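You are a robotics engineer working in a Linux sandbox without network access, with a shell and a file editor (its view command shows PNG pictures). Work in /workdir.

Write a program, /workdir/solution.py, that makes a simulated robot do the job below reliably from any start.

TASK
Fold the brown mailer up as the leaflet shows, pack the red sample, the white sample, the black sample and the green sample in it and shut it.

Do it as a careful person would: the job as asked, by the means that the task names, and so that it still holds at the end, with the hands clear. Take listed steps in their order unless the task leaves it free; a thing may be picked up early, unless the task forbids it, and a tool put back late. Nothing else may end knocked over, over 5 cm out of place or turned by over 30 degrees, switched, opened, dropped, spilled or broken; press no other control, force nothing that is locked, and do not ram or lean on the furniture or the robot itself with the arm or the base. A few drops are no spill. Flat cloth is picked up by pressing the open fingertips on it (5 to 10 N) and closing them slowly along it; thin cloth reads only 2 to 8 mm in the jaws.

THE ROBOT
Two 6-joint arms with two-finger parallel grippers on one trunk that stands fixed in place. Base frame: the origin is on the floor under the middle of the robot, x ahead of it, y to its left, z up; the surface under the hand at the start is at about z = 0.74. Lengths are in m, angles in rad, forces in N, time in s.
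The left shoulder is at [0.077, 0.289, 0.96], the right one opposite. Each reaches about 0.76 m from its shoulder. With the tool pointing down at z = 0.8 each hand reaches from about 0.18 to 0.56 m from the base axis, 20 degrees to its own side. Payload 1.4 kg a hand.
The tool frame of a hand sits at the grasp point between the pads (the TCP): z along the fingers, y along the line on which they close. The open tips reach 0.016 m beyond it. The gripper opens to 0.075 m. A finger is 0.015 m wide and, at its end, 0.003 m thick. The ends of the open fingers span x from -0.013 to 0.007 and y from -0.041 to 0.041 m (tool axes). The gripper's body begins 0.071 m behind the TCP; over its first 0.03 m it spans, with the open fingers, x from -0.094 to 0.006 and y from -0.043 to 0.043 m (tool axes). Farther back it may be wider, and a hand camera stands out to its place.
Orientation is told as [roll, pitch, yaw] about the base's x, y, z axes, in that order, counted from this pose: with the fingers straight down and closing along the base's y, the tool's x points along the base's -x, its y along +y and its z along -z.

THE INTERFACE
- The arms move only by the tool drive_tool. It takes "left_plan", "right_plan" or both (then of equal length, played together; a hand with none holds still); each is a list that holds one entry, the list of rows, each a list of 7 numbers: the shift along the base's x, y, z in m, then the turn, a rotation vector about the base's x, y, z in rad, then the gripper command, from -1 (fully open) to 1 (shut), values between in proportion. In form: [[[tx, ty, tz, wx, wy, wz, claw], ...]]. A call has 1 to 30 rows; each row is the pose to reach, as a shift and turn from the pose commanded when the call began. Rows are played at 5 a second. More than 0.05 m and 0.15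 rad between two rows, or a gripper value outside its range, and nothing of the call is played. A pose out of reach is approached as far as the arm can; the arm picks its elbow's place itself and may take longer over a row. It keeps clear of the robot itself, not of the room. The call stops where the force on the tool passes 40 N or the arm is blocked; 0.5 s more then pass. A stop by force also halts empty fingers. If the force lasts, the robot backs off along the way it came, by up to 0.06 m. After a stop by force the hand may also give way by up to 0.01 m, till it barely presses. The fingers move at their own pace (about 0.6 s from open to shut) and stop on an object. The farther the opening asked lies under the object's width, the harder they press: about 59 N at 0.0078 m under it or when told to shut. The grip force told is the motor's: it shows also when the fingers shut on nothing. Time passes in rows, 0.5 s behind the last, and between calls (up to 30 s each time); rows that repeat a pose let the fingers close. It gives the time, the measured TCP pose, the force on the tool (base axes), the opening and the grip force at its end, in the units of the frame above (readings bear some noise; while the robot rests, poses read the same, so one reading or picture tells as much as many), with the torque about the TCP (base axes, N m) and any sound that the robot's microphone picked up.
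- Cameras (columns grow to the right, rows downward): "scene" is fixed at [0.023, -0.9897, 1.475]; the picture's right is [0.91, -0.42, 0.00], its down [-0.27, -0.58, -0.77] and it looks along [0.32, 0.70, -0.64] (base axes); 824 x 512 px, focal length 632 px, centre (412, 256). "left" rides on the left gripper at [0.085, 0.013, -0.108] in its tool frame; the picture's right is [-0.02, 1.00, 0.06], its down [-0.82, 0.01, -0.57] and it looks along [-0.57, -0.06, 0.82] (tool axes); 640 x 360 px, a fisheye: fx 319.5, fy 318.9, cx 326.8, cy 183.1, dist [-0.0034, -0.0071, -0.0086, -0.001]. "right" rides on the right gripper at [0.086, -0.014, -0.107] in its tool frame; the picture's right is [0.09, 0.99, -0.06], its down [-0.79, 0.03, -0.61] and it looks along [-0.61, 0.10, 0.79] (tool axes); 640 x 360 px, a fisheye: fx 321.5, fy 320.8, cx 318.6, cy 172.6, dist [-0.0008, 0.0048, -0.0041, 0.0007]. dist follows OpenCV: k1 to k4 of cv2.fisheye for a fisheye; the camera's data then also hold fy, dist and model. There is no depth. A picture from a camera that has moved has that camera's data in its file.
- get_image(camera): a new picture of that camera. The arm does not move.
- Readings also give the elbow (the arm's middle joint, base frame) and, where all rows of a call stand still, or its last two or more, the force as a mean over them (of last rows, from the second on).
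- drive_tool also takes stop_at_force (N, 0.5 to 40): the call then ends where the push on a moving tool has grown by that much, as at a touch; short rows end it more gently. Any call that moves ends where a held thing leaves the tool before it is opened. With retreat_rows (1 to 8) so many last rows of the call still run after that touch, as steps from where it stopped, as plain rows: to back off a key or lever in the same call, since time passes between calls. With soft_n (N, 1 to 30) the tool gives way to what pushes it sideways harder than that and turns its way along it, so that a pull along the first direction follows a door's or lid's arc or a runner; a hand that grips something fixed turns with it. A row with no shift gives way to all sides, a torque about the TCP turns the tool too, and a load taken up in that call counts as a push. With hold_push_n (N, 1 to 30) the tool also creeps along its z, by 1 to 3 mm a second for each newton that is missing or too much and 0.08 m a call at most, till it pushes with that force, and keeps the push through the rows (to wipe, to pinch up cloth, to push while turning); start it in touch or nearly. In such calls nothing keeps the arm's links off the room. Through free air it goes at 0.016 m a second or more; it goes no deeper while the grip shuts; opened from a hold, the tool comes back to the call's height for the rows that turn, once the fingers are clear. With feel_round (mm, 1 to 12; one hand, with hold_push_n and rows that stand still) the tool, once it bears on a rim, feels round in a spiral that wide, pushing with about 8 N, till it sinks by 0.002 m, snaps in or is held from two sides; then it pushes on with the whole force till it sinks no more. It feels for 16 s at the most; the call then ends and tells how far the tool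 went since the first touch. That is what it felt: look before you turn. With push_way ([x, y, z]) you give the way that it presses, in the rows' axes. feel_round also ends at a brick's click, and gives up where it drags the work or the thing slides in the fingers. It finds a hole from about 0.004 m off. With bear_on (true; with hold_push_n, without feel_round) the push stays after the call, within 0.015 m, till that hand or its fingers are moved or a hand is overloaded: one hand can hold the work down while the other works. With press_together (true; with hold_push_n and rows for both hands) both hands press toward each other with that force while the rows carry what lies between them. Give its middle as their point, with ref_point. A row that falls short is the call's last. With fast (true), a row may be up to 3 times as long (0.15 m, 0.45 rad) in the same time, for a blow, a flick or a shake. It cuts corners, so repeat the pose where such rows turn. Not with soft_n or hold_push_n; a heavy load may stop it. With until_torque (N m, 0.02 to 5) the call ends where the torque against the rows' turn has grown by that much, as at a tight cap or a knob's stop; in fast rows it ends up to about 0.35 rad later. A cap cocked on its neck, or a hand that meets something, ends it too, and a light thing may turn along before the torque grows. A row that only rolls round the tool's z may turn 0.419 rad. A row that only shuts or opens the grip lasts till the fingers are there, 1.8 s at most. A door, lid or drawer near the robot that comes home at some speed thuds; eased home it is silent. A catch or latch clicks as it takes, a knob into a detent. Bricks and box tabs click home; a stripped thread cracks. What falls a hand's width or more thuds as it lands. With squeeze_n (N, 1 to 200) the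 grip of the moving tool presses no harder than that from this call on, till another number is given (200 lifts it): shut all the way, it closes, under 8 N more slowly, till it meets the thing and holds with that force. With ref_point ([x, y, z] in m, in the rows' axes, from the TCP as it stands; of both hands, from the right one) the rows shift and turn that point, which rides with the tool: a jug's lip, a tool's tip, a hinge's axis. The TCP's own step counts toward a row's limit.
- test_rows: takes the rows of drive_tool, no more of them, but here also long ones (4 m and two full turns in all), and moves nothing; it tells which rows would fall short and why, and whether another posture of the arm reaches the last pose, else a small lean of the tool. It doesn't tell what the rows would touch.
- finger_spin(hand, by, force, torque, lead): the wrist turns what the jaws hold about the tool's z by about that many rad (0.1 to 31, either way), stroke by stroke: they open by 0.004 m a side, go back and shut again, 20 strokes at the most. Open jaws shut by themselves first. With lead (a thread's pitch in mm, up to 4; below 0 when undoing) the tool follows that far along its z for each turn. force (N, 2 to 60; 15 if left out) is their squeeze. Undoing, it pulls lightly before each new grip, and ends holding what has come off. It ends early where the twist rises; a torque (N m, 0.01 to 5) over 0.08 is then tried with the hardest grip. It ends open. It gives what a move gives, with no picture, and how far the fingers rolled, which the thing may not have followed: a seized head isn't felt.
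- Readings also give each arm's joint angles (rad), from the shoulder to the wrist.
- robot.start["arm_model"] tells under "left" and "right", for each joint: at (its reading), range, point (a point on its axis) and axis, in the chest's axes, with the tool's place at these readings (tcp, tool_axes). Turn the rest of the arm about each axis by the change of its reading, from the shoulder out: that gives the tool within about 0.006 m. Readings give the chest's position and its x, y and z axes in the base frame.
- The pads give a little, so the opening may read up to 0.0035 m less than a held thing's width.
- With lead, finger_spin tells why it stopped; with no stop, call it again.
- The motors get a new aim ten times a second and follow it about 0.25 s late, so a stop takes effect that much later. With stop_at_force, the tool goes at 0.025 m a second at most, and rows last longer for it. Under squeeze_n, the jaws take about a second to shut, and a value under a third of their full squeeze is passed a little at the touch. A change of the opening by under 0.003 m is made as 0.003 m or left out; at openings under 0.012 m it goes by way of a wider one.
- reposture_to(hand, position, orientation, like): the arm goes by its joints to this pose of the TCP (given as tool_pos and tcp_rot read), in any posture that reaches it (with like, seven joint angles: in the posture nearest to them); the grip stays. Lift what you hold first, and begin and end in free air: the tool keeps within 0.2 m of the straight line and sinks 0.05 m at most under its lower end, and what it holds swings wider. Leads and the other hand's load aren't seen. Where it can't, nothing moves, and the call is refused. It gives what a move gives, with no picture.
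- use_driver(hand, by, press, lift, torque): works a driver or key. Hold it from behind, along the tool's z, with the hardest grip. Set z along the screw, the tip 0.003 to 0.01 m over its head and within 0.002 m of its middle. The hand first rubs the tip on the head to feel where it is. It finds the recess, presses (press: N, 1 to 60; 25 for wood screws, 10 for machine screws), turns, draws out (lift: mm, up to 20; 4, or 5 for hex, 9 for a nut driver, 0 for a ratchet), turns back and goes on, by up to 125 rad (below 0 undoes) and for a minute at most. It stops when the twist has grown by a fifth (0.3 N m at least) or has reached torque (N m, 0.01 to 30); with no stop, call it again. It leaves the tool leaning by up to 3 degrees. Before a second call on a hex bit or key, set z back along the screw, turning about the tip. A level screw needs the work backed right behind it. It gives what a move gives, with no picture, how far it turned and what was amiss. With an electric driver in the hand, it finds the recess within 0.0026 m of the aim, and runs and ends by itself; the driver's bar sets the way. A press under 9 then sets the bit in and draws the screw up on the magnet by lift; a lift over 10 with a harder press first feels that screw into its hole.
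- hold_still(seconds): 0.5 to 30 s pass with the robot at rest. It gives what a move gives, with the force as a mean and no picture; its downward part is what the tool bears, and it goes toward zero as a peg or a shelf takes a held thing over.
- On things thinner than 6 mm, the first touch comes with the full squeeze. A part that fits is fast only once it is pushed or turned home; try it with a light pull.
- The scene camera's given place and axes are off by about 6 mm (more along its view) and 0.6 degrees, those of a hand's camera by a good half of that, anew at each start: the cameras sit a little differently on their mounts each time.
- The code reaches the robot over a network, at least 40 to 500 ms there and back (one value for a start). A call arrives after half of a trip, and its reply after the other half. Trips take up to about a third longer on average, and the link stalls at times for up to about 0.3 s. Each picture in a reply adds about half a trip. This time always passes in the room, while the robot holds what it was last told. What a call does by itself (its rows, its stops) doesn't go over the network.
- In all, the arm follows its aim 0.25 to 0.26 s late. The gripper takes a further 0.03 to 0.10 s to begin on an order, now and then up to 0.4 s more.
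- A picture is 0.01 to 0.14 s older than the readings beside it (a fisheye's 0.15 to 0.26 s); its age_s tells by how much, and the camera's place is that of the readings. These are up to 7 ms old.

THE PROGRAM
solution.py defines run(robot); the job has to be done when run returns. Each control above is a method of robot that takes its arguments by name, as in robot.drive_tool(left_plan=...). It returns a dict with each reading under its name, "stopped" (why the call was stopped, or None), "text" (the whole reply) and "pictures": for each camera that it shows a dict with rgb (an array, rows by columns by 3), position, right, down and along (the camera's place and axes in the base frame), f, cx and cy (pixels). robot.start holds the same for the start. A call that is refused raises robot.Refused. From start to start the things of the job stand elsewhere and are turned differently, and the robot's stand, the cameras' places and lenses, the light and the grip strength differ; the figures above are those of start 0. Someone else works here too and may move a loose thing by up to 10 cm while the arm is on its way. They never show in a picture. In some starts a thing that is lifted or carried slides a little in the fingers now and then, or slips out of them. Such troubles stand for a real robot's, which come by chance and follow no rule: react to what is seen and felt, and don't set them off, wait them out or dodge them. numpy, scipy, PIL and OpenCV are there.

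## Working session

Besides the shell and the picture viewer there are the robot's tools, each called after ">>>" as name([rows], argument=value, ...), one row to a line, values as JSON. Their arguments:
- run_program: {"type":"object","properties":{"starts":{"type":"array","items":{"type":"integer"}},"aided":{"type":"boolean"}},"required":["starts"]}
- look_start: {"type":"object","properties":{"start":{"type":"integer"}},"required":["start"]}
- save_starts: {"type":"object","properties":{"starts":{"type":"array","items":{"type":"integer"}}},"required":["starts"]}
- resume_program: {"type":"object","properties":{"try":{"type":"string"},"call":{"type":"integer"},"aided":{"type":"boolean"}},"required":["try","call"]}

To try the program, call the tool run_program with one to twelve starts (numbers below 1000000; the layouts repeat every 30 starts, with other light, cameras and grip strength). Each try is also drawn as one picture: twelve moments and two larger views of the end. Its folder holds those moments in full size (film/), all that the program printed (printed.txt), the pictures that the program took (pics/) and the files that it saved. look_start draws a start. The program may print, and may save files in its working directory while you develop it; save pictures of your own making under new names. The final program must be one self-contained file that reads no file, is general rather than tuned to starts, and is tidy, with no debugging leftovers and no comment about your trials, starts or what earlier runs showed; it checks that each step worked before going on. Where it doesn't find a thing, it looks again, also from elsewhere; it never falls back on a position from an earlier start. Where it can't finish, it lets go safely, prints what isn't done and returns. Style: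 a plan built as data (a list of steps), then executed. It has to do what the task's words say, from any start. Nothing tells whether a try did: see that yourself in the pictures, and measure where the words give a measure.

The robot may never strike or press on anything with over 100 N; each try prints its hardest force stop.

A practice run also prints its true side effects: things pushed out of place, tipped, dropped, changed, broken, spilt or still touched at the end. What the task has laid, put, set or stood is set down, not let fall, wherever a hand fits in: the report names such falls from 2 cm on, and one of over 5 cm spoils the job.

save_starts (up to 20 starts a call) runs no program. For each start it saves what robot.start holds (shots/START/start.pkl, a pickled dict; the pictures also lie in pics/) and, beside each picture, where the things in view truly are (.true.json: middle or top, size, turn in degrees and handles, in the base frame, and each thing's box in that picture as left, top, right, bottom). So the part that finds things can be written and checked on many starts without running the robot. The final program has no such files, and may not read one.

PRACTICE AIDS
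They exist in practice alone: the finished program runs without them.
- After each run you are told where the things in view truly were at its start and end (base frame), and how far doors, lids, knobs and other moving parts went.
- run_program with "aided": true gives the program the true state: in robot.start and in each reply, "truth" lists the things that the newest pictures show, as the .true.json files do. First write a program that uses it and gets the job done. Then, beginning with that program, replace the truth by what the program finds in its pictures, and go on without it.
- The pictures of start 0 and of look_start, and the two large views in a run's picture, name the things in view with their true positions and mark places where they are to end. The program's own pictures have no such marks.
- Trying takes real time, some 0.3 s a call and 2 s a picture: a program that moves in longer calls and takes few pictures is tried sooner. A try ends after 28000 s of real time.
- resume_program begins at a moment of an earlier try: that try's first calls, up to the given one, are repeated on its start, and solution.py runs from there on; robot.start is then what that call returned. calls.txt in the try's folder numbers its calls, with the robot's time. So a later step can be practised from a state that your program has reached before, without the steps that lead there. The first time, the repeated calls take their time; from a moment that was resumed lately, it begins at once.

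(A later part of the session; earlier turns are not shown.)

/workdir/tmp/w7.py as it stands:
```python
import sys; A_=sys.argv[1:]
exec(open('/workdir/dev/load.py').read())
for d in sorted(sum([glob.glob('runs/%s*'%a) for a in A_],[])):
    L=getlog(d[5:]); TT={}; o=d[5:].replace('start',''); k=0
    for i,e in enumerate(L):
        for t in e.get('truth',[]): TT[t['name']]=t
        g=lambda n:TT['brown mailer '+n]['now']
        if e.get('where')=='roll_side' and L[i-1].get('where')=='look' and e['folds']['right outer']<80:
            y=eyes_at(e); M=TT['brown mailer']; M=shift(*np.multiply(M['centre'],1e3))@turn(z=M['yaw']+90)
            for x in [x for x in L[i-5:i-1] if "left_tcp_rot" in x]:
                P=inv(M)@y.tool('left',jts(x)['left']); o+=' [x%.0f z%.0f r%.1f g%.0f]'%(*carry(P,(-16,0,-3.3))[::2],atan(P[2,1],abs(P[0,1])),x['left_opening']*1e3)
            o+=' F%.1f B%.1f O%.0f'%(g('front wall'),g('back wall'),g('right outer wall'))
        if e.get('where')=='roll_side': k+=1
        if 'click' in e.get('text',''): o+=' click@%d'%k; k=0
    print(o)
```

>>> resume_program(try="090_start111", call=143, aided=true)

```text
start 111: the program ran to its end; ended at 423 s after 55 calls; force stops 0; side effects: none; picture: runs/091_start111/film.png
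truly, at the start (base frame, m): brown mailer middle [0.388, 0.018, 0.742], turned -107.0 degrees; red sample middle [0.43, 0.331, 0.749], turned -162.0 degrees; brown mailer inside top [0.392, 0.017, 0.743], turned -107.0 degrees; white sample middle [0.278, -0.354, 0.749], turned -44.0 degrees; black sample middle [0.31, -0.26, 0.749], turned 48.0 degrees; green sample middle [0.304, 0.377, 0.749], turned 18.0 degrees; brown mailer left front ear middle [0.337, 0.169, 0.742], turned to -0.0 degrees (shut 90.0, open 0.0); brown mailer left outer wall middle [0.429, 0.147, 0.742], turned to 0.0 degrees (shut 90.0, open 0.0); brown mailer left wall top middle [0.439, 0.18, 0.742], turned to 0.0 degrees (shut 90.0, open 0.0); brown mailer left inner wall middle [0.449, 0.213, 0.742], turned to 0.0 degrees (shut 90.0, open 0.0); brown mailer right wall top middle [0.337, -0.144, 0.742], turned to 0.0 degrees (shut 90.0, open 0.0); brown mailer right outer wall middle [0.348, -0.11, 0.742], turned to 0.0 degrees (shut 90.0, open 0.0); brown mailer right inner wall middle [0.327, -0.176, 0.742], turned to 0.0 degrees (shut 90.0, open 0.0); brown mailer front wall middle [0.297, 0.047, 0.742], turned to 0.0 degrees (shut 90.0, open 0.0); brown mailer right front ear middle [0.26, -0.076, 0.742], turned to -0.0 degrees (shut 90.0, open 0.0); brown mailer right back ear middle [0.44, -0.133, 0.742], turned to 0.0 degrees (shut 90.0, open 0.0)
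truly, at the end (base frame, m): brown mailer middle [0.387, 0.029, 0.742], turned -94.0 degrees; red sample middle [0.494, 0.344, 0.749], turned -163.0 degrees; brown mailer inside top [0.391, 0.028, 0.743], turned -94.0 degrees; white sample middle [0.278, -0.354, 0.749], turned -44.0 degrees; black sample middle [0.369, -0.356, 0.749], turned 48.0 degrees; green sample middle [0.304, 0.377, 0.749], turned 18.0 degrees; brown mailer right wall top middle [0.379, -0.071, 0.806], turned to 81.9 degrees (shut 90.0, open 0.0); brown mailer left wall top middle [0.395, 0.129, 0.805], turned to 84.7 degrees (shut 90.0, open 0.0); brown mailer right lid wing middle [0.444, -0.092, 0.869], turned to 0.0 degrees (shut 90.0, open 0.0); brown mailer left lid wing middle [0.462, 0.139, 0.869], turned to 0.0 degrees (shut 90.0, open 0.0); brown mailer right inner wall middle [0.38, -0.067, 0.775], turned to 97.3 degrees (shut 90.0, open 0.0); brown mailer right outer wall middle [0.379, -0.075, 0.774], turned to 89.6 degrees (shut 90.0, open 0.0); brown mailer left outer wall middle [0.395, 0.132, 0.774], turned to 89.6 degrees (shut 90.0, open 0.0); brown mailer left inner wall middle [0.394, 0.125, 0.775], turned to 94.6 degrees (shut 90.0, open 0.0); brown mailer tuck flap middle [0.454, 0.023, 0.958], turned to -0.0 degrees (shut 90.0, open 0.0); brown mailer left back ear middle [0.43, 0.126, 0.773], turned to 89.6 degrees (shut 90.0, open 0.0)
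truly, parts that move: brown mailer left front ear turns from 90 (shut) to 0 (open) degrees: -0 at the start, -0 to 94.7 on the way, 89.6 at the end; brown mailer left outer wall turns from 90 (shut) to 0 (open) degrees: 0 at the start, 0 to 90.4 on the way, 89.6 at the end; brown mailer left wall top turns from 90 (shut) to 0 (open) degrees: 0 at the start, 0 to 98.3 on the way, 84.7 at the end; brown mailer left inner wall turns from 90 (shut) to 0 (open) degrees: 0 at the start, 0 to 108.8 on the way, 94.6 at the end; brown mailer right wall top turns from 90 (shut) to 0 (open) degrees: 0 at the start, 0 to 98.4 on the way, 81.9 at the end; brown mailer right outer wall turns from 90 (shut) to 0 (open) degrees: 0 at the start, 0 to 90.3 on the way, 89.6 at the end; brown mailer right inner wall turns from 90 (shut) to 0 (open) degrees: 0 at the start, 0 to 109.7 on the way, 97.3 at the end; brown mailer front wall turns from 90 (shut) to 0 (open) degrees: 0 at the start, 0 to 92.1 on the way, 89.8 at the end
The mailer is folded, packed and shut.
```

```bash
cd /workdir; python tmp/w7.py 091; dev/build; cp -r src tmp/src_092
```

```text
091_111 [x4 z64 r-2.2 g66] [x4 z63 r-1.7 g63] [x4 z63 r-1.7 g61] F92.1 B88.0 O90 click@4 click@4
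```

>>> run_program(starts=[112,113,114,115,116,117,118,119,120,121,122,123], aided=true)

```text
start 112: the program ran to its end; ended at 854 s after 345 calls; force stops 0; side effects: none; picture: runs/092_start112/film.png
truly, at the start (base frame, m): brown mailer middle [0.438, 0.112, 0.741], turned -90.0 degrees; red sample middle [0.373, -0.223, 0.748], turned -97.0 degrees; brown mailer inside top [0.442, 0.112, 0.742], turned -90.0 degrees; white sample middle [0.584, 0.371, 0.748], turned 128.0 degrees; black sample middle [0.458, -0.318, 0.748], turned 105.0 degrees; green sample middle [0.392, 0.497, 0.748], turned 27.0 degrees; brown mailer left front ear middle [0.343, 0.24, 0.741], turned to -0.0 degrees (shut 90.0, open 0.0); brown mailer right front ear middle [0.344, -0.017, 0.741], turned to -0.0 degrees (shut 90.0, open 0.0); brown mailer right inner wall middle [0.439, -0.092, 0.741], turned to 0.0 degrees (shut 90.0, open 0.0); brown mailer right wall top middle [0.439, -0.058, 0.741], turned to 0.0 degrees (shut 90.0, open 0.0); brown mailer left outer wall middle [0.437, 0.247, 0.741], turned to 0.0 degrees (shut 90.0, open 0.0); brown mailer right outer wall middle [0.439, -0.023, 0.741], turned to 0.0 degrees (shut 90.0, open 0.0); brown mailer left wall top middle [0.437, 0.282, 0.741], turned to 0.0 degrees (shut 90.0, open 0.0); brown mailer front wall middle [0.343, 0.111, 0.741], turned to 0.0 degrees (shut 90.0, open 0.0); brown mailer left inner wall middle [0.437, 0.316, 0.741], turned to 0.0 degrees (shut 90.0, open 0.0); brown mailer left back ear middle [0.531, 0.241, 0.741], turned to 0.0 degrees (shut 90.0, open 0.0)
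truly, at the end (base frame, m): brown mailer right wall top middle [0.387, -0.097, 0.804], turned to 82.2 degrees (shut 90.0, open 0.0); brown mailer left wall top middle [0.386, 0.103, 0.804], turned to 83.0 degrees (shut 90.0, open 0.0); brown mailer right lid wing middle [0.387, -0.088, 0.778], turned to 92.5 degrees (shut 90.0, open 0.0); brown mailer left lid wing middle [0.386, 0.094, 0.778], turned to 92.7 degrees (shut 90.0, open 0.0); brown mailer right outer wall middle [0.387, -0.101, 0.772], turned to 89.6 degrees (shut 90.0, open 0.0); brown mailer right inner wall middle [0.387, -0.094, 0.774], turned to 97.1 degrees (shut 90.0, open 0.0); brown mailer left outer wall middle [0.386, 0.106, 0.772], turned to 89.6 degrees (shut 90.0, open 0.0); brown mailer left inner wall middle [0.386, 0.099, 0.774], turned to 96.3 degrees (shut 90.0, open 0.0); brown mailer lid middle [0.387, 0.003, 0.801], turned to 90.9 degrees (shut 90.0, open 0.0); brown mailer front wall middle [0.322, 0.003, 0.772], turned to 89.2 degrees (shut 90.0, open 0.0); brown mailer tuck flap middle [0.325, 0.003, 0.771], turned to 88.7 degrees (shut 90.0, open 0.0); brown mailer back wall middle [0.45, 0.003, 0.772], turned to 91.2 degrees (shut 90.0, open 0.0)
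truly, parts that move: brown mailer left front ear turns from 90 (shut) to 0 (open) degrees: -0 at the start, -0 to 92.7 on the way, 89.6 at the end; brown mailer right front ear turns from 90 (shut) to 0 (open) degrees: -0 at the start, -0 to 90.4 on the way, 89.6 at the end; brown mailer right inner wall turns from 90 (shut) to 0 (open) degrees: 0 at the start, 0 to 110 on the way, 97.1 at the end; brown mailer right wall top turns from 90 (shut) to 0 (open) degrees: 0 at the start, -0.1 to 97.8 on the way, 82.2 at the end; brown mailer left outer wall turns from 90 (shut) to 0 (open) degrees: 0 at the start, 0 to 90.4 on the way, 89.6 at the end; brown mailer right outer wall turns from 90 (shut) to 0 (open) degrees: 0 at the start, 0 to 90.4 on the way, 89.6 at the end; brown mailer left wall top turns from 90 (shut) to 0 (open) degrees: 0 at the start, 0 to 98 on the way, 83 at the end; brown mailer front wall turns from 90 (shut) to 0 (open) degrees: 0 at the start, 0 to 91.3 on the way, 89.2 at the end
The mailer is folded, packed and shut.

start 113: the program ran to its end; ended at 800 s after 343 calls; force stops 0; side effects: none; picture: runs/092_start113/film.png
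truly, at the start (base frame, m): brown mailer middle [0.413, -0.149, 0.733], turned -95.0 degrees; red sample middle [0.235, -0.424, 0.74], turned -61.0 degrees; brown mailer inside top [0.417, -0.15, 0.734], turned -95.0 degrees; white sample middle [0.422, 0.15, 0.74], turned -126.0 degrees; black sample middle [0.365, -0.461, 0.74], turned 137.0 degrees; green sample middle [0.397, 0.32, 0.74], turned -171.0 degrees; brown mailer left front ear middle [0.33, -0.014, 0.733], turned to -0.0 degrees (shut 90.0, open 0.0); brown mailer front wall middle [0.318, -0.142, 0.733], turned to 0.0 degrees (shut 90.0, open 0.0); brown mailer left outer wall middle [0.424, -0.015, 0.733], turned to 0.0 degrees (shut 90.0, open 0.0); brown mailer left wall top middle [0.427, 0.02, 0.733], turned to 0.0 degrees (shut 90.0, open 0.0); brown mailer left inner wall middle [0.429, 0.054, 0.733], turned to 0.0 degrees (shut 90.0, open 0.0); brown mailer right front ear middle [0.309, -0.27, 0.733], turned to -0.0 degrees (shut 90.0, open 0.0); brown mailer right outer wall middle [0.403, -0.284, 0.733], turned to 0.0 degrees (shut 90.0, open 0.0); brown mailer right wall top middle [0.4, -0.319, 0.733], turned to 0.0 degrees (shut 90.0, open 0.0); brown mailer left back ear middle [0.517, -0.029, 0.733], turned to 0.0 degrees (shut 90.0, open 0.0); brown mailer right inner wall middle [0.397, -0.353, 0.733], turned to 0.0 degrees (shut 90.0, open 0.0)
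truly, at the end (base frame, m): brown mailer right wall top middle [0.386, -0.098, 0.796], turned to 82.6 degrees (shut 90.0, open 0.0); brown mailer left wall top middle [0.384, 0.102, 0.796], turned to 86.5 degrees (shut 90.0, open 0.0); brown mailer right lid wing middle [0.386, -0.089, 0.77], turned to 92.2 degrees (shut 90.0, open 0.0); brown mailer right outer wall middle [0.387, -0.101, 0.764], turned to 89.6 degrees (shut 90.0, open 0.0); brown mailer right inner wall middle [0.386, -0.094, 0.766], turned to 96.7 degrees (shut 90.0, open 0.0); brown mailer left lid wing middle [0.384, 0.093, 0.77], turned to 92.7 degrees (shut 90.0, open 0.0); brown mailer left outer wall middle [0.384, 0.106, 0.764], turned to 89.6 degrees (shut 90.0, open 0.0); brown mailer left inner wall middle [0.384, 0.098, 0.765], turned to 92.8 degrees (shut 90.0, open 0.0); brown mailer lid middle [0.386, 0.002, 0.793], turned to 90.9 degrees (shut 90.0, open 0.0); brown mailer front wall middle [0.321, 0.001, 0.764], turned to 89.2 degrees (shut 90.0, open 0.0); brown mailer tuck flap middle [0.324, 0.001, 0.763], turned to 88.7 degrees (shut 90.0, open 0.0); brown mailer back wall middle [0.449, 0.003, 0.764], turned to 91.2 degrees (shut 90.0, open 0.0); white spirit bottle middle [0.477, 0.5, 0.854], turned 163.0 degrees
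truly, parts that move: brown mailer left front ear turns from 90 (shut) to 0 (open) degrees: -0 at the start, -0 to 94.6 on the way, 89.6 at the end; brown mailer front wall turns from 90 (shut) to 0 (open) degrees: 0 at the start, 0 to 92.1 on the way, 89.2 at the end; brown mailer left outer wall turns from 90 (shut) to 0 (open) degrees: 0 at the start, 0 to 90.4 on the way, 89.6 at the end; brown mailer left wall top turns from 90 (shut) to 0 (open) degrees: 0 at the start, -0.1 to 97.9 on the way, 86.5 at the end; brown mailer left inner wall turns from 90 (shut) to 0 (open) degrees: 0 at the start, 0 to 106.5 on the way, 92.8 at the end; brown mailer right front ear turns from 90 (shut) to 0 (open) degrees: -0 at the start, -0 to 91 on the way, 89.6 at the end; brown mailer right outer wall turns from 90 (shut) to 0 (open) degrees: 0 at the start, 0 to 90.3 on the way, 89.6 at the end; brown mailer right wall top turns from 90 (shut) to 0 (open) degrees: 0 at the start, 0 to 97.8 on the way, 82.6 at the end
The mailer is folded, packed and shut.

start 114: the program ran to its end; ended at 843 s after 377 calls; force stops 0; side effects: none; picture: runs/092_start114/film.png
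truly, at the start (base frame, m): brown mailer middle [0.372, 0.151, 0.738], turned -93.0 degrees; red sample middle [0.58, 0.446, 0.746], turned 89.0 degrees; brown mailer inside top [0.376, 0.15, 0.74], turned -93.0 degrees; white sample middle [0.516, -0.102, 0.746], turned 59.0 degrees; black sample middle [0.414, -0.187, 0.746], turned 12.0 degrees; green sample middle [0.313, 0.452, 0.746], turned 160.0 degrees; brown mailer right front ear middle [0.272, 0.026, 0.738], turned to -0.0 degrees (shut 90.0, open 0.0); brown mailer right wall top middle [0.365, -0.019, 0.738], turned to 0.0 degrees (shut 90.0, open 0.0); brown mailer right inner wall middle [0.363, -0.053, 0.738], turned to 0.0 degrees (shut 90.0, open 0.0); brown mailer right outer wall middle [0.366, 0.016, 0.738], turned to 0.0 degrees (shut 90.0, open 0.0); brown mailer front wall middle [0.277, 0.155, 0.738], turned to 0.0 degrees (shut 90.0, open 0.0); brown mailer left front ear middle [0.284, 0.283, 0.738], turned to -0.0 degrees (shut 90.0, open 0.0); brown mailer right back ear middle [0.461, 0.018, 0.738], turned to 0.0 degrees (shut 90.0, open 0.0); brown mailer left outer wall middle [0.378, 0.285, 0.738], turned to 0.0 degrees (shut 90.0, open 0.0); brown mailer left wall top middle [0.38, 0.32, 0.738], turned to 0.0 degrees (shut 90.0, open 0.0); brown mailer left inner wall middle [0.382, 0.355, 0.738], turned to 0.0 degrees (shut 90.0, open 0.0)
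truly, at the end (base frame, m): brown mailer left wall top middle [0.377, 0.12, 0.802], turned to 83.9 degrees (shut 90.0, open 0.0); brown mailer right wall top middle [0.385, -0.08, 0.802], turned to 83.7 degrees (shut 90.0, open 0.0); brown mailer left front ear middle [0.341, 0.119, 0.769], turned to 89.6 degrees (shut 90.0, open 0.0); brown mailer left lid wing middle [0.377, 0.112, 0.775], turned to 90.8 degrees (shut 90.0, open 0.0); brown mailer left outer wall middle [0.376, 0.124, 0.77], turned to 89.6 degrees (shut 90.0, open 0.0); brown mailer right lid wing middle [0.385, -0.071, 0.775], turned to 91.6 degrees (shut 90.0, open 0.0); brown mailer left inner wall middle [0.377, 0.117, 0.771], turned to 95.4 degrees (shut 90.0, open 0.0); brown mailer right inner wall middle [0.385, -0.076, 0.771], turned to 95.6 degrees (shut 90.0, open 0.0); brown mailer right outer wall middle [0.385, -0.083, 0.77], turned to 89.6 degrees (shut 90.0, open 0.0); brown mailer lid middle [0.381, 0.02, 0.799], turned to 91.0 degrees (shut 90.0, open 0.0); brown mailer front wall middle [0.317, 0.018, 0.769], turned to 89.2 degrees (shut 90.0, open 0.0); brown mailer tuck flap middle [0.32, 0.018, 0.768], turned to 88.6 degrees (shut 90.0, open 0.0); brown mailer back wall middle [0.444, 0.023, 0.77], turned to 91.1 degrees (shut 90.0, open 0.0); wood stain tin middle [0.383, -0.417, 0.796], turned 2.0 degrees; glue bottle middle [0.542, -0.395, 0.824], turned -146.0 degrees
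truly, parts that move: brown mailer right front ear turns from 90 (shut) to 0 (open) degrees: -0 at the start, -0 to 90.8 on the way, 89.6 at the end; brown mailer right wall top turns from 90 (shut) to 0 (open) degrees: 0 at the start, -0.1 to 97.9 on the way, 83.7 at the end; brown mailer right inner wall turns from 90 (shut) to 0 (open) degrees: 0 at the start, 0 to 110.4 on the way, 95.6 at the end; brown mailer right outer wall turns from 90 (shut) to 0 (open) degrees: 0 at the start, 0 to 90.3 on the way, 89.6 at the end; brown mailer front wall turns from 90 (shut) to 0 (open) degrees: 0 at the start, 0 to 92.1 on the way, 89.2 at the end; brown mailer left front ear turns from 90 (shut) to 0 (open) degrees: -0 at the start, -0 to 93.2 on the way, 89.6 at the end; brown mailer right back ear turns from 90 (shut) to 0 (open) degrees: 0 at the start, 0 to 90.8 on the way, 89.6 at the end; brown mailer left outer wall turns from 90 (shut) to 0 (open) degrees: 0 at the start, 0 to 90.4 on the way, 89.6 at the end
pack the black sample: the black sample is not where it was seen
The mailer is folded, packed and shut.

start 115: the program ran to its end; ended at 651 s after 319 calls; force stops 0; side effects: none; picture: runs/092_start115/film.png
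truly, at the start (base frame, m): brown mailer middle [0.404, 0.026, 0.739], turned -59.0 degrees; red sample middle [0.368, -0.314, 0.747], turned -40.0 degrees; brown mailer inside top [0.407, 0.028, 0.741], turned -59.0 degrees; white sample middle [0.414, 0.47, 0.747], turned -147.0 degrees; black sample middle [0.499, 0.373, 0.747], turned -89.0 degrees; green sample middle [0.516, -0.257, 0.747], turned 64.0 degrees; brown mailer right front ear middle [0.39, -0.133, 0.739], turned to -0.0 degrees (shut 90.0, open 0.0); brown mailer front wall middle [0.322, -0.023, 0.739], turned to 0.0 degrees (shut 90.0, open 0.0); brown mailer left inner wall middle [0.297, 0.201, 0.739], turned to 0.0 degrees (shut 90.0, open 0.0); brown mailer left wall top middle [0.315, 0.171, 0.739], turned to 0.0 degrees (shut 90.0, open 0.0); brown mailer right outer wall middle [0.474, -0.089, 0.739], turned to 0.0 degrees (shut 90.0, open 0.0); brown mailer left outer wall middle [0.333, 0.142, 0.739], turned to 0.0 degrees (shut 90.0, open 0.0); brown mailer left back ear middle [0.417, 0.185, 0.739], turned to 0.0 degrees (shut 90.0, open 0.0); brown mailer right wall top middle [0.492, -0.119, 0.739], turned to 0.0 degrees (shut 90.0, open 0.0); brown mailer right inner wall middle [0.51, -0.148, 0.739], turned to 0.0 degrees (shut 90.0, open 0.0); brown mailer left front ear middle [0.256, 0.087, 0.739], turned to -0.0 degrees (shut 90.0, open 0.0)
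truly, at the end (base frame, m): brown mailer middle [0.383, -0.006, 0.739], turned -89.0 degrees; red sample middle [0.42, -0.045, 0.75], turned -89.0 degrees; brown mailer inside top [0.387, -0.006, 0.741], turned -89.0 degrees; white sample middle [0.342, 0.194, 0.747], turned 91.0 degrees; black sample middle [0.499, 0.373, 0.747], turned -89.0 degrees; green sample middle [0.516, -0.257, 0.747], turned 64.0 degrees; brown mailer right wall top middle [0.386, -0.106, 0.803], turned to 84.8 degrees (shut 90.0, open 0.0); brown mailer right lid wing middle [0.452, -0.12, 0.866], turned to 0.0 degrees (shut 90.0, open 0.0); brown mailer left wall top middle [0.381, 0.094, 0.803], turned to 83.7 degrees (shut 90.0, open 0.0); brown mailer left lid wing middle [0.446, 0.111, 0.866], turned to 0.0 degrees (shut 90.0, open 0.0); brown mailer left front ear middle [0.345, 0.093, 0.77], turned to 89.6 degrees (shut 90.0, open 0.0); brown mailer right outer wall middle [0.386, -0.11, 0.771], turned to 89.6 degrees (shut 90.0, open 0.0); brown mailer left outer wall middle [0.381, 0.097, 0.771], turned to 89.6 degrees (shut 90.0, open 0.0); brown mailer left inner wall middle [0.381, 0.09, 0.772], turned to 95.6 degrees (shut 90.0, open 0.0); glue bottle middle [0.34, -0.52, 0.825], turned -147.0 degrees; brown mailer front wall middle [0.319, -0.008, 0.771], turned to 89.2 degrees (shut 90.0, open 0.0)
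truly, parts that move: brown mailer right front ear turns from 90 (shut) to 0 (open) degrees: -0 at the start, -0 to 90.1 on the way, 89.6 at the end; brown mailer front wall turns from 90 (shut) to 0 (open) degrees: 0 at the start, 0 to 92.1 on the way, 89.2 at the end; brown mailer left inner wall turns from 90 (shut) to 0 (open) degrees: 0 at the start, 0 to 109.5 on the way, 95.6 at the end; brown mailer left wall top turns from 90 (shut) to 0 (open) degrees: 0 at the start, 0 to 98 on the way, 83.7 at the end; brown mailer right outer wall turns from 90 (shut) to 0 (open) degrees: 0 at the start, 0 to 90.4 on the way, 89.6 at the end; brown mailer left outer wall turns from 90 (shut) to 0 (open) degrees: 0 at the start, 0 to 90.3 on the way, 89.6 at the end; brown mailer left back ear turns from 90 (shut) to 0 (open) degrees: 0 at the start, 0 to 90.4 on the way, 89.6 at the end; brown mailer right wall top turns from 90 (shut) to 0 (open) degrees: 0 at the start, 0 to 97.5 on the way, 84.8 at the end
pack the white sample: the white sample is not where it was seen
pack the white sample: the white sample is not where it was seen
pack the white sample: the white sample is not where it was seen
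pack the white sample: the white sample is not where it was seen
pack the white sample: the white sample is not where it was seen
pack the white sample: the white sample is not where it was seen
Not done: pack the white sample; pack the black sample; pack the green sample; s

start 116: the program ran to its end; ended at 578 s after 286 calls; force stops 0; side effects: none; picture: runs/092_start116/film.png
truly, at the start (base frame, m): brown mailer middle [0.41, 0.069, 0.738], turned -92.0 degrees; red sample middle [0.392, 0.388, 0.745], turned 0.0 degrees; brown mailer inside top [0.414, 0.069, 0.739], turned -92.0 degrees; white sample middle [0.592, 0.298, 0.745], turned -43.0 degrees; black sample middle [0.585, -0.261, 0.745], turned -169.0 degrees; green sample middle [0.493, -0.345, 0.745], turned 89.0 degrees; brown mailer left front ear middle [0.321, 0.201, 0.738], turned to -0.0 degrees (shut 90.0, open 0.0); brown mailer left outer wall middle [0.415, 0.204, 0.738], turned to 0.0 degrees (shut 90.0, open 0.0); brown mailer left wall top middle [0.416, 0.239, 0.738], turned to 0.0 degrees (shut 90.0, open 0.0); brown mailer front wall middle [0.315, 0.073, 0.738], turned to 0.0 degrees (shut 90.0, open 0.0); brown mailer left inner wall middle [0.418, 0.273, 0.738], turned to 0.0 degrees (shut 90.0, open 0.0); brown mailer left back ear middle [0.509, 0.194, 0.738], turned to 0.0 degrees (shut 90.0, open 0.0); brown mailer back wall middle [0.506, 0.066, 0.738], turned to -0.0 degrees (shut 90.0, open 0.0); brown mailer right front ear middle [0.311, -0.056, 0.738], turned to -0.0 degrees (shut 90.0, open 0.0); brown mailer right outer wall middle [0.405, -0.066, 0.738], turned to 0.0 degrees (shut 90.0, open 0.0); brown mailer left lid wing middle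 [0.605, 0.178, 0.738], turned to 0.0 degrees (shut 90.0, open 0.0)
truly, at the end (base frame, m): brown mailer middle [0.389, 0.012, 0.738], turned -91.0 degrees; red sample middle [0.422, 0.05, 0.748], turned 90.0 degrees; brown mailer inside top [0.393, 0.012, 0.739], turned -91.0 degrees; white sample middle [0.678, 0.304, 0.745], turned -44.0 degrees; black sample middle [0.585, -0.261, 0.745], turned -169.0 degrees; green sample middle [0.493, -0.345, 0.745], turned 89.0 degrees; brown mailer left wall top middle [0.391, 0.112, 0.801], turned to 83.8 degrees (shut 90.0, open 0.0); brown mailer left lid wing middle [0.457, 0.126, 0.865], turned to 0.0 degrees (shut 90.0, open 0.0); brown mailer right wall top middle [0.386, -0.088, 0.801], turned to 83.3 degrees (shut 90.0, open 0.0); brown mailer right lid wing middle [0.452, -0.105, 0.865], turned to 0.0 degrees (shut 90.0, open 0.0); brown mailer left outer wall middle [0.391, 0.115, 0.77], turned to 89.6 degrees (shut 90.0, open 0.0); brown mailer left inner wall middle [0.391, 0.108, 0.771], turned to 95.5 degrees (shut 90.0, open 0.0); brown mailer right outer wall middle [0.386, -0.092, 0.77], turned to 89.6 degrees (shut 90.0, open 0.0); brown mailer right inner wall middle [0.386, -0.084, 0.771], turned to 96.0 degrees (shut 90.0, open 0.0); brown mailer front wall middle [0.324, 0.013, 0.769], turned to 89.2 degrees (shut 90.0, open 0.0); brown mailer tuck flap middle [0.455, 0.01, 0.954], turned to 0.0 degrees (shut 90.0, open 0.0)
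truly, parts that move: brown mailer left front ear turns from 90 (shut) to 0 (open) degrees: -0 at the start, -0 to 94 on the way, 89.6 at the end; brown mailer left outer wall turns from 90 (shut) to 0 (open) degrees: 0 at the start, 0 to 90.4 on the way, 89.6 at the end; brown mailer left wall top turns from 90 (shut) to 0 (open) degrees: 0 at the start, 0 to 98.4 on the way, 83.8 at the end; brown mailer front wall turns from 90 (shut) to 0 (open) degrees: 0 at the start, 0 to 92.1 on the way, 89.2 at the end; brown mailer left inner wall turns from 90 (shut) to 0 (open) degrees: 0 at the start, 0 to 104 on the way, 95.5 at the end; brown mailer left back ear turns from 90 (shut) to 0 (open) degrees: 0 at the start, 0 to 91.6 on the way, 89.6 at the end; brown mailer back wall turns from 90 (shut) to 0 (open) degrees: -0 at the start, -0 to 89.1 on the way, 89.1 at the end; brown mailer right front ear turns from 90 (shut) to 0 (open) degrees: -0 at the start, -0 to 90.8 on the way, 89.6 at the end
pack the white sample: the white sample is not where it was seen
pack the white sample: the white sample cannot be seen
pack the white sample: the white sample cannot be seen
pack the white sample: the white sample cannot be seen
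pack the white sample: the white sample cannot be seen
pack the white sample: the white sample cannot be seen
Not done: pack the white sample; pack the black sample; pack the green sample; s

start 117: the program ran to its end; ended at 866 s after 346 calls; force stops 0; side effects: none; picture: runs/092_start117/film.png
truly, at the start (base frame, m): brown mailer middle [0.318, 0.076, 0.741], turned -95.0 degrees; red sample middle [0.45, -0.268, 0.749], turned 125.0 degrees; brown mailer inside top [0.322, 0.075, 0.743], turned -95.0 degrees; white sample middle [0.537, -0.25, 0.749], turned 138.0 degrees; black sample middle [0.245, 0.377, 0.749], turned 110.0 degrees; green sample middle [0.59, 0.256, 0.749], turned -99.0 degrees; brown mailer right wall top middle [0.303, -0.093, 0.741], turned to 0.0 degrees (shut 90.0, open 0.0); brown mailer right outer wall middle [0.306, -0.059, 0.741], turned to 0.0 degrees (shut 90.0, open 0.0); brown mailer right inner wall middle [0.299, -0.128, 0.741], turned to 0.0 degrees (shut 90.0, open 0.0); brown mailer right back ear middle [0.4, -0.061, 0.741], turned to 0.0 degrees (shut 90.0, open 0.0); brown mailer right front ear middle [0.213, -0.044, 0.741], turned to -0.0 degrees (shut 90.0, open 0.0); brown mailer back wall middle [0.413, 0.067, 0.741], turned to -0.0 degrees (shut 90.0, open 0.0); brown mailer right lid wing middle [0.498, -0.057, 0.741], turned to 0.0 degrees (shut 90.0, open 0.0); brown mailer front wall middle [0.223, 0.084, 0.741], turned to 0.0 degrees (shut 90.0, open 0.0); brown mailer left outer wall middle [0.331, 0.21, 0.741], turned to 0.0 degrees (shut 90.0, open 0.0); brown mailer left front ear middle [0.236, 0.212, 0.741], turned to -0.0 degrees (shut 90.0, open 0.0)
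truly, at the end (base frame, m): brown mailer left wall top middle [0.389, 0.095, 0.804], turned to 84.2 degrees (shut 90.0, open 0.0); brown mailer right wall top middle [0.386, -0.105, 0.804], turned to 86.2 degrees (shut 90.0, open 0.0); brown mailer left lid wing middle [0.389, 0.085, 0.778], turned to 93.7 degrees (shut 90.0, open 0.0); brown mailer right lid wing middle [0.386, -0.096, 0.778], turned to 92.4 degrees (shut 90.0, open 0.0); brown mailer left outer wall middle [0.389, 0.099, 0.773], turned to 89.6 degrees (shut 90.0, open 0.0); brown mailer left inner wall middle [0.389, 0.091, 0.774], turned to 95.1 degrees (shut 90.0, open 0.0); brown mailer right outer wall middle [0.385, -0.108, 0.773], turned to 89.6 degrees (shut 90.0, open 0.0); brown mailer right inner wall middle [0.386, -0.101, 0.774], turned to 93.1 degrees (shut 90.0, open 0.0); brown mailer lid middle [0.388, -0.005, 0.802], turned to 90.9 degrees (shut 90.0, open 0.0); brown mailer front wall middle [0.323, -0.004, 0.772], turned to 89.2 degrees (shut 90.0, open 0.0); brown mailer tuck flap middle [0.326, -0.004, 0.771], turned to 88.7 degrees (shut 90.0, open 0.0)
truly, parts that move: brown mailer right wall top turns from 90 (shut) to 0 (open) degrees: 0 at the start, -0.1 to 97.9 on the way, 86.2 at the end; brown mailer right outer wall turns from 90 (shut) to 0 (open) degrees: 0 at the start, 0 to 90.4 on the way, 89.6 at the end; brown mailer right inner wall turns from 90 (shut) to 0 (open) degrees: 0 at the start, 0 to 106.8 on the way, 93.1 at the end; brown mailer right back ear turns from 90 (shut) to 0 (open) degrees: 0 at the start, 0 to 90.4 on the way, 89.6 at the end; brown mailer right front ear turns from 90 (shut) to 0 (open) degrees: -0 at the start, -0 to 90.8 on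 the way, 89.6 at the end; brown mailer back wall turns from 90 (shut) to 0 (open) degrees: -0 at the start, -0 to 91.2 on the way, 91.2 at the end; brown mailer right lid wing turns from 90 (shut) to 0 (open) degrees: 0 at the start, 0 to 172 on the way, 92.4 at the end; brown mailer front wall turns from 90 (shut) to 0 (open) degrees: 0 at the start, 0 to 91.9 on the way, 89.2 at the end
The mailer is folded, packed and shut.

start 118: the program ran to its end; ended at 894 s after 373 calls; force stops 0; side effects: none; picture: runs/092_start118/film.png
truly, at the start (base frame, m): brown mailer middle [0.426, 0.133, 0.745], turned -63.0 degrees; red sample middle [0.328, -0.205, 0.752], turned 43.0 degrees; brown mailer inside top [0.43, 0.134, 0.746], turned -63.0 degrees; white sample middle [0.324, 0.448, 0.752], turned 8.0 degrees; black sample middle [0.508, 0.382, 0.752], turned -175.0 degrees; green sample middle [0.461, -0.163, 0.752], turned 118.0 degrees; brown mailer left front ear middle [0.284, 0.204, 0.745], turned to -0.0 degrees (shut 90.0, open 0.0); brown mailer left outer wall middle [0.365, 0.253, 0.745], turned to 0.0 degrees (shut 90.0, open 0.0); brown mailer left wall top middle [0.349, 0.284, 0.745], turned to 0.0 degrees (shut 90.0, open 0.0); brown mailer left inner wall middle [0.333, 0.314, 0.745], turned to 0.0 degrees (shut 90.0, open 0.0); brown mailer front wall middle [0.342, 0.089, 0.745], turned to 0.0 degrees (shut 90.0, open 0.0); brown mailer right front ear middle [0.401, -0.025, 0.745], turned to -0.0 degrees (shut 90.0, open 0.0); brown mailer left back ear middle [0.452, 0.29, 0.745], turned to 0.0 degrees (shut 90.0, open 0.0); brown mailer back wall middle [0.512, 0.176, 0.745], turned to -0.0 degrees (shut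 90.0, open 0.0); brown mailer right outer wall middle [0.488, 0.012, 0.745], turned to 0.0 degrees (shut 90.0, open 0.0); brown mailer right wall top middle [0.504, -0.019, 0.745], turned to 0.0 degrees (shut 90.0, open 0.0)
truly, at the end (base frame, m): brown mailer left wall top middle [0.385, 0.099, 0.809], turned to 81.6 degrees (shut 90.0, open 0.0); brown mailer right wall top middle [0.384, -0.101, 0.808], turned to 85.2 degrees (shut 90.0, open 0.0); brown mailer left lid wing middle [0.385, 0.09, 0.782], turned to 92.8 degrees (shut 90.0, open 0.0); brown mailer right lid wing middle [0.384, -0.092, 0.782], turned to 92.0 degrees (shut 90.0, open 0.0); brown mailer left inner wall middle [0.385, 0.095, 0.778], turned to 97.7 degrees (shut 90.0, open 0.0); brown mailer left outer wall middle [0.385, 0.102, 0.777], turned to 89.6 degrees (shut 90.0, open 0.0); brown mailer right outer wall middle [0.384, -0.105, 0.777], turned to 89.6 degrees (shut 90.0, open 0.0); brown mailer right inner wall middle [0.384, -0.097, 0.778], turned to 94.2 degrees (shut 90.0, open 0.0); brown mailer lid middle [0.385, -0.001, 0.806], turned to 90.9 degrees (shut 90.0, open 0.0); brown mailer front wall middle [0.32, -0.001, 0.776], turned to 89.2 degrees (shut 90.0, open 0.0); brown mailer tuck flap middle [0.323, -0.001, 0.775], turned to 88.7 degrees (shut 90.0, open 0.0); brown mailer back wall middle [0.448, -0.001, 0.777], turned to 91.2 degrees (shut 90.0, open 0.0); leaflet middle [0.704, -0.318, 0.876], turned -89.0 degrees
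truly, parts that move: brown mailer left front ear turns from 90 (shut) to 0 (open) degrees: -0 at the start, -0 to 93.4 on the way, 89.6 at the end; brown mailer left outer wall turns from 90 (shut) to 0 (open) degrees: 0 at the start, 0 to 90.4 on the way, 89.6 at the end; brown mailer left wall top turns from 90 (shut) to 0 (open) degrees: 0 at the start, 0 to 98.2 on the way, 81.6 at the end; brown mailer left inner wall turns from 90 (shut) to 0 (open) degrees: 0 at the start, 0 to 111.1 on the way, 97.7 at the end; brown mailer front wall turns from 90 (shut) to 0 (open) degrees: 0 at the start, 0 to 92.1 on the way, 89.2 at the end; brown mailer right front ear turns from 90 (shut) to 0 (open) degrees: -0 at the start, -0 to 90.6 on the way, 89.6 at the end; brown mailer left back ear turns from 90 (shut) to 0 (open) degrees: 0 at the start, 0 to 90.5 on the way, 89.6 at the end; brown mailer back wall turns from 90 (shut) to 0 (open) degrees: -0 at the start, -0.1 to 91.2 on the way, 91.2 at the end
The mailer is folded, packed and shut.

start 119: the program ran to its end; ended at 889 s after 395 calls; force stops 0; side effects: none; picture: runs/092_start119/film.png
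truly, at the start (base frame, m): brown mailer middle [0.364, -0.054, 0.741], turned -109.0 degrees; red sample middle [0.36, 0.29, 0.748], turned -40.0 degrees; brown mailer inside top [0.368, -0.055, 0.742], turned -109.0 degrees; white sample middle [0.448, -0.325, 0.748], turned 101.0 degrees; black sample middle [0.307, -0.392, 0.748], turned 29.0 degrees; green sample middle [0.46, 0.297, 0.748], turned -121.0 degrees; brown mailer right outer wall middle [0.321, -0.182, 0.741], turned to 0.0 degrees (shut 90.0, open 0.0); brown mailer right back ear middle [0.413, -0.206, 0.741], turned to 0.0 degrees (shut 90.0, open 0.0); brown mailer right wall top middle [0.31, -0.215, 0.741], turned to 0.0 degrees (shut 90.0, open 0.0); brown mailer right inner wall middle [0.299, -0.248, 0.741], turned to 0.0 degrees (shut 90.0, open 0.0); brown mailer back wall middle [0.455, -0.085, 0.741], turned to -0.0 degrees (shut 90.0, open 0.0); brown mailer right front ear middle [0.234, -0.146, 0.741], turned to -0.0 degrees (shut 90.0, open 0.0); brown mailer left front ear middle [0.316, 0.098, 0.741], turned to -0.0 degrees (shut 90.0, open 0.0); brown mailer front wall middle [0.274, -0.024, 0.741], turned to 0.0 degrees (shut 90.0, open 0.0); brown mailer right lid wing middle [0.508, -0.225, 0.741], turned to 0.0 degrees (shut 90.0, open 0.0); brown mailer left outer wall middle [0.408, 0.074, 0.741], turned to 0.0 degrees (shut 90.0, open 0.0)
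truly, at the end (base frame, m): brown mailer right wall top middle [0.375, -0.113, 0.804], turned to 83.2 degrees (shut 90.0, open 0.0); brown mailer left wall top middle [0.379, 0.087, 0.804], turned to 84.9 degrees (shut 90.0, open 0.0); brown mailer right lid wing middle [0.375, -0.104, 0.778], turned to 92.1 degrees (shut 90.0, open 0.0); brown mailer left lid wing middle [0.378, 0.078, 0.778], turned to 92.4 degrees (shut 90.0, open 0.0); brown mailer right outer wall middle [0.375, -0.117, 0.773], turned to 89.6 degrees (shut 90.0, open 0.0); brown mailer right inner wall middle [0.375, -0.109, 0.774], turned to 96.1 degrees (shut 90.0, open 0.0); brown mailer left outer wall middle [0.379, 0.09, 0.773], turned to 89.6 degrees (shut 90.0, open 0.0); brown mailer left inner wall middle [0.379, 0.083, 0.774], turned to 94.5 degrees (shut 90.0, open 0.0); brown mailer lid middle [0.377, -0.013, 0.802], turned to 90.9 degrees (shut 90.0, open 0.0); brown mailer front wall middle [0.312, -0.012, 0.772], turned to 89.2 degrees (shut 90.0, open 0.0); brown mailer tuck flap middle [0.315, -0.012, 0.771], turned to 88.7 degrees (shut 90.0, open 0.0); brown mailer back wall middle [0.44, -0.014, 0.773], turned to 91.2 degrees (shut 90.0, open 0.0); glue bottle middle [0.331, 0.497, 0.827], turned -178.0 degrees; wood stain tin middle [0.479, 0.472, 0.798], turned 174.0 degrees
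truly, parts that move: brown mailer right outer wall turns from 90 (shut) to 0 (open) degrees: 0 at the start, 0 to 90.3 on the way, 89.6 at the end; brown mailer right back ear turns from 90 (shut) to 0 (open) degrees: 0 at the start, 0 to 90.1 on the way, 89.6 at the end; brown mailer right wall top turns from 90 (shut) to 0 (open) degrees: 0 at the start, 0 to 92.2 on the way, 83.2 at the end; brown mailer right inner wall turns from 90 (shut) to 0 (open) degrees: 0 at the start, 0 to 104.7 on the way, 96.1 at the end; brown mailer back wall turns from 90 (shut) to 0 (open) degrees: -0 at the start, -0 to 91.2 on the way, 91.2 at the end; brown mailer right front ear turns from 90 (shut) to 0 (open) degrees: -0 at the start, -0 to 90.9 on the way, 89.6 at the end; brown mailer left front ear turns from 90 (shut) to 0 (open) degrees: -0 at the start, -0 to 96.1 on the way, 89.6 at the end; brown mailer front wall turns from 90 (shut) to 0 (open) degrees: 0 at the start, 0 to 92.1 on the way, 89.2 at the end
pack the white sample: the white sample is not in the fingers
The mailer is folded, packed and shut.

start 120: the program ran to its end; ended at 768 s after 327 calls; force stops 0; side effects: none; picture: runs/092_start120/film.png
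truly, at the start (base frame, m): brown mailer middle [0.319, -0.069, 0.741], turned -80.0 degrees; red sample middle [0.303, 0.297, 0.748], turned 163.0 degrees; brown mailer inside top [0.323, -0.068, 0.742], turned -80.0 degrees; white sample middle [0.22, -0.31, 0.748], turned 16.0 degrees; black sample middle [0.499, 0.313, 0.748], turned -75.0 degrees; green sample middle [0.36, -0.48, 0.748], turned -32.0 degrees; brown mailer left wall top middle [0.29, 0.098, 0.741], turned to 0.0 degrees (shut 90.0, open 0.0); brown mailer left inner wall middle [0.285, 0.132, 0.741], turned to 0.0 degrees (shut 90.0, open 0.0); brown mailer left outer wall middle [0.296, 0.064, 0.741], turned to 0.0 degrees (shut 90.0, open 0.0); brown mailer left back ear middle [0.39, 0.073, 0.741], turned to 0.0 degrees (shut 90.0, open 0.0); brown mailer left front ear middle [0.204, 0.042, 0.741], turned to -0.0 degrees (shut 90.0, open 0.0); brown mailer right wall top middle [0.347, -0.237, 0.741], turned to 0.0 degrees (shut 90.0, open 0.0); brown mailer right outer wall middle [0.341, -0.202, 0.741], turned to 0.0 degrees (shut 90.0, open 0.0); brown mailer right inner wall middle [0.353, -0.27, 0.741], turned to 0.0 degrees (shut 90.0, open 0.0); brown mailer right front ear middle [0.247, -0.212, 0.741], turned to -0.0 degrees (shut 90.0, open 0.0); brown mailer left lid wing middle [0.487, 0.077, 0.741], turned to 0.0 degrees (shut 90.0, open 0.0)
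truly, at the end (base frame, m): brown mailer right wall top middle [0.382, -0.097, 0.804], turned to 84.6 degrees (shut 90.0, open 0.0); brown mailer left wall top middle [0.384, 0.103, 0.804], turned to 85.7 degrees (shut 90.0, open 0.0); brown mailer right lid wing middle [0.382, -0.088, 0.778], turned to 92.1 degrees (shut 90.0, open 0.0); brown mailer left lid wing middle [0.383, 0.094, 0.778], turned to 92.0 degrees (shut 90.0, open 0.0); brown mailer right outer wall middle [0.382, -0.101, 0.773], turned to 89.6 degrees (shut 90.0, open 0.0); brown mailer right inner wall middle [0.382, -0.094, 0.774], turned to 94.7 degrees (shut 90.0, open 0.0); brown mailer left outer wall middle [0.384, 0.106, 0.773], turned to 89.6 degrees (shut 90.0, open 0.0); brown mailer left inner wall middle [0.384, 0.099, 0.773], turned to 93.6 degrees (shut 90.0, open 0.0); brown mailer lid middle [0.383, 0.003, 0.802], turned to 90.9 degrees (shut 90.0, open 0.0); brown mailer front wall middle [0.318, 0.003, 0.772], turned to 89.2 degrees (shut 90.0, open 0.0); brown mailer tuck flap middle [0.321, 0.003, 0.771], turned to 88.7 degrees (shut 90.0, open 0.0); brown mailer back wall middle [0.446, 0.002, 0.773], turned to 91.2 degrees (shut 90.0, open 0.0); glue bottle middle [0.429, 0.478, 0.827], turned 98.0 degrees
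truly, parts that move: brown mailer left wall top turns from 90 (shut) to 0 (open) degrees: 0 at the start, 0 to 98.5 on the way, 85.7 at the end; brown mailer left inner wall turns from 90 (shut) to 0 (open) degrees: 0 at the start, 0 to 109.4 on the way, 93.6 at the end; brown mailer left outer wall turns from 90 (shut) to 0 (open) degrees: 0 at the start, 0 to 90.4 on the way, 89.6 at the end; brown mailer left back ear turns from 90 (shut) to 0 (open) degrees: 0 at the start, 0 to 91.5 on the way, 89.6 at the end; brown mailer left front ear turns from 90 (shut) to 0 (open) degrees: -0 at the start, -0 to 95.9 on the way, 89.6 at the end; brown mailer right wall top turns from 90 (shut) to 0 (open) degrees: 0 at the start, 0 to 97.6 on the way, 84.6 at the end; brown mailer right outer wall turns from 90 (shut) to 0 (open) degrees: 0 at the start, 0 to 90 on the way, 89.6 at the end; brown mailer right inner wall turns from 90 (shut) to 0 (open) degrees: 0 at the start, 0 to 107.2 on the way, 94.7 at the end
The mailer is folded, packed and shut.

start 121: the program ran to its end; ended at 858 s after 374 calls; force stops 0; side effects: none; picture: runs/092_start121/film.png
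truly, at the start (base frame, m): brown mailer middle [0.304, 0.044, 0.739], turned -83.0 degrees; red sample middle [0.472, -0.157, 0.746], turned 152.0 degrees; brown mailer inside top [0.308, 0.044, 0.74], turned -83.0 degrees; white sample middle [0.412, -0.257, 0.746], turned 75.0 degrees; black sample middle [0.478, 0.32, 0.746], turned 55.0 degrees; green sample middle [0.326, 0.365, 0.746], turned -145.0 degrees; brown mailer left back ear middle [0.383, 0.182, 0.739], turned to 0.0 degrees (shut 90.0, open 0.0); brown mailer left outer wall middle [0.288, 0.178, 0.739], turned to 0.0 degrees (shut 90.0, open 0.0); brown mailer left wall top middle [0.284, 0.212, 0.739], turned to 0.0 degrees (shut 90.0, open 0.0); brown mailer left inner wall middle [0.28, 0.246, 0.739], turned to 0.0 degrees (shut 90.0, open 0.0); brown mailer left lid wing middle [0.48, 0.181, 0.739], turned to 0.0 degrees (shut 90.0, open 0.0); brown mailer back wall middle [0.399, 0.055, 0.739], turned to -0.0 degrees (shut 90.0, open 0.0); brown mailer left front ear middle [0.195, 0.16, 0.739], turned to -0.0 degrees (shut 90.0, open 0.0); brown mailer right front ear middle [0.225, -0.095, 0.739], turned to -0.0 degrees (shut 90.0, open 0.0); brown mailer right outer wall middle [0.32, -0.09, 0.739], turned to 0.0 degrees (shut 90.0, open 0.0); brown mailer right wall top middle [0.324, -0.125, 0.739], turned to 0.0 degrees (shut 90.0, open 0.0)
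truly, at the end (base frame, m): brown mailer left wall top middle [0.387, 0.099, 0.802], turned to 85.9 degrees (shut 90.0, open 0.0); brown mailer right wall top middle [0.384, -0.101, 0.802], turned to 83.0 degrees (shut 90.0, open 0.0); brown mailer left lid wing middle [0.387, 0.09, 0.776], turned to 92.1 degrees (shut 90.0, open 0.0); brown mailer right lid wing middle [0.384, -0.092, 0.776], turned to 92.2 degrees (shut 90.0, open 0.0); brown mailer left outer wall middle [0.387, 0.102, 0.77], turned to 89.6 degrees (shut 90.0, open 0.0); brown mailer left inner wall middle [0.387, 0.095, 0.771], turned to 93.4 degrees (shut 90.0, open 0.0); brown mailer right outer wall middle [0.384, -0.105, 0.77], turned to 89.6 degrees (shut 90.0, open 0.0); brown mailer right inner wall middle [0.385, -0.098, 0.771], turned to 96.3 degrees (shut 90.0, open 0.0); brown mailer lid middle [0.386, -0.001, 0.799], turned to 90.9 degrees (shut 90.0, open 0.0); brown mailer front wall middle [0.321, 0.0, 0.77], turned to 89.2 degrees (shut 90.0, open 0.0); brown mailer tuck flap middle [0.324, 0.0, 0.769], turned to 88.7 degrees (shut 90.0, open 0.0); brown mailer back wall middle [0.449, -0.002, 0.77], turned to 91.2 degrees (shut 90.0, open 0.0); leaflet middle [0.681, -0.316, 0.87], turned -88.0 degrees; white spirit bottle middle [0.462, -0.54, 0.86], turned -41.0 degrees
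truly, parts that move: brown mailer left back ear turns from 90 (shut) to 0 (open) degrees: 0 at the start, 0 to 92.6 on the way, 89.6 at the end; brown mailer left outer wall turns from 90 (shut) to 0 (open) degrees: 0 at the start, 0 to 90.4 on the way, 89.6 at the end; brown mailer left wall top turns from 90 (shut) to 0 (open) degrees: 0 at the start, 0 to 97.8 on the way, 85.9 at the end; brown mailer left inner wall turns from 90 (shut) to 0 (open) degrees: 0 at the start, 0 to 105.8 on the way, 93.4 at the end; brown mailer left lid wing turns from 90 (shut) to 0 (open) degrees: 0 at the start, 0 to 172 on the way, 92.1 at the end; brown mailer back wall turns from 90 (shut) to 0 (open) degrees: -0 at the start, -0 to 91.2 on the way, 91.2 at the end; brown mailer left front ear turns from 90 (shut) to 0 (open) degrees: -0 at the start, -0 to 90 on the way, 89.6 at the end; brown mailer right front ear turns from 90 (shut) to 0 (open) degrees: -0 at the start, -0 to 90.9 on the way, 89.6 at the end
The mailer is folded, packed and shut.

start 122: the program ran to its end; ended at 773 s after 358 calls; force stops 0; side effects: none; picture: runs/092_start122/film.png
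truly, at the start (base frame, m): brown mailer middle [0.415, 0.1, 0.742], turned -85.0 degrees; red sample middle [0.375, -0.302, 0.75], turned -40.0 degrees; brown mailer inside top [0.419, 0.101, 0.744], turned -85.0 degrees; white sample middle [0.49, -0.236, 0.75], turned -1.0 degrees; black sample middle [0.283, 0.386, 0.75], turned -99.0 degrees; green sample middle [0.414, 0.385, 0.75], turned 59.0 degrees; brown mailer right front ear middle [0.331, -0.035, 0.742], turned to -0.0 degrees (shut 90.0, open 0.0); brown mailer left front ear middle [0.311, 0.221, 0.742], turned to -0.0 degrees (shut 90.0, open 0.0); brown mailer front wall middle [0.32, 0.093, 0.742], turned to 0.0 degrees (shut 90.0, open 0.0); brown mailer left outer wall middle [0.404, 0.235, 0.742], turned to 0.0 degrees (shut 90.0, open 0.0); brown mailer left wall top middle [0.402, 0.27, 0.742], turned to 0.0 degrees (shut 90.0, open 0.0); brown mailer right outer wall middle [0.426, -0.034, 0.742], turned to 0.0 degrees (shut 90.0, open 0.0); brown mailer right wall top middle [0.428, -0.069, 0.742], turned to 0.0 degrees (shut 90.0, open 0.0); brown mailer left inner wall middle [0.399, 0.304, 0.742], turned to 0.0 degrees (shut 90.0, open 0.0); brown mailer right inner wall middle [0.431, -0.103, 0.742], turned to 0.0 degrees (shut 90.0, open 0.0); brown mailer left back ear middle [0.499, 0.236, 0.742], turned to 0.0 degrees (shut 90.0, open 0.0)
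truly, at the end (base frame, m): brown mailer left wall top middle [0.379, 0.097, 0.806], turned to 85.5 degrees (shut 90.0, open 0.0); brown mailer right wall top middle [0.384, -0.103, 0.806], turned to 82.7 degrees (shut 90.0, open 0.0); brown mailer left lid wing middle [0.379, 0.088, 0.78], turned to 91.8 degrees (shut 90.0, open 0.0); brown mailer left outer wall middle [0.379, 0.101, 0.774], turned to 89.6 degrees (shut 90.0, open 0.0); brown mailer left inner wall middle [0.379, 0.094, 0.775], turned to 93.8 degrees (shut 90.0, open 0.0); brown mailer right lid wing middle [0.384, -0.094, 0.78], turned to 91.5 degrees (shut 90.0, open 0.0); brown mailer right inner wall middle [0.384, -0.099, 0.775], turned to 96.6 degrees (shut 90.0, open 0.0); brown mailer right outer wall middle [0.384, -0.106, 0.774], turned to 89.6 degrees (shut 90.0, open 0.0); brown mailer lid middle [0.382, -0.003, 0.803], turned to 91.0 degrees (shut 90.0, open 0.0); brown mailer front wall middle [0.317, -0.004, 0.774], turned to 89.2 degrees (shut 90.0, open 0.0); brown mailer tuck flap middle [0.32, -0.004, 0.773], turned to 88.6 degrees (shut 90.0, open 0.0); brown mailer back wall middle [0.445, -0.001, 0.774], turned to 91.1 degrees (shut 90.0, open 0.0); glue bottle middle [0.551, -0.409, 0.828], turned -95.0 degrees
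truly, parts that move: brown mailer right front ear turns from 90 (shut) to 0 (open) degrees: -0 at the start, -0 to 90.8 on the way, 89.6 at the end; brown mailer left front ear turns from 90 (shut) to 0 (open) degrees: -0 at the start, -0 to 96.3 on the way, 89.6 at the end; brown mailer front wall turns from 90 (shut) to 0 (open) degrees: 0 at the start, 0 to 91.5 on the way, 89.2 at the end; brown mailer left outer wall turns from 90 (shut) to 0 (open) degrees: 0 at the start, 0 to 90.4 on the way, 89.6 at the end; brown mailer left wall top turns from 90 (shut) to 0 (open) degrees: 0 at the start, 0 to 97.8 on the way, 85.5 at the end; brown mailer right outer wall turns from 90 (shut) to 0 (open) degrees: 0 at the start, 0 to 90.3 on the way, 89.6 at the end; brown mailer right wall top turns from 90 (shut) to 0 (open) degrees: 0 at the start, -0.1 to 97.5 on the way, 82.7 at the end; brown mailer left inner wall turns from 90 (shut) to 0 (open) degrees: 0 at the start, 0 to 109.7 on the way, 93.8 at the end
move samples out of the way: the red sample is not where it was seen
The mailer is folded, packed and shut.

start 123: the program ran to its end; ended at 720 s after 297 calls; force stops 0; side effects: none; picture: runs/092_start123/film.png
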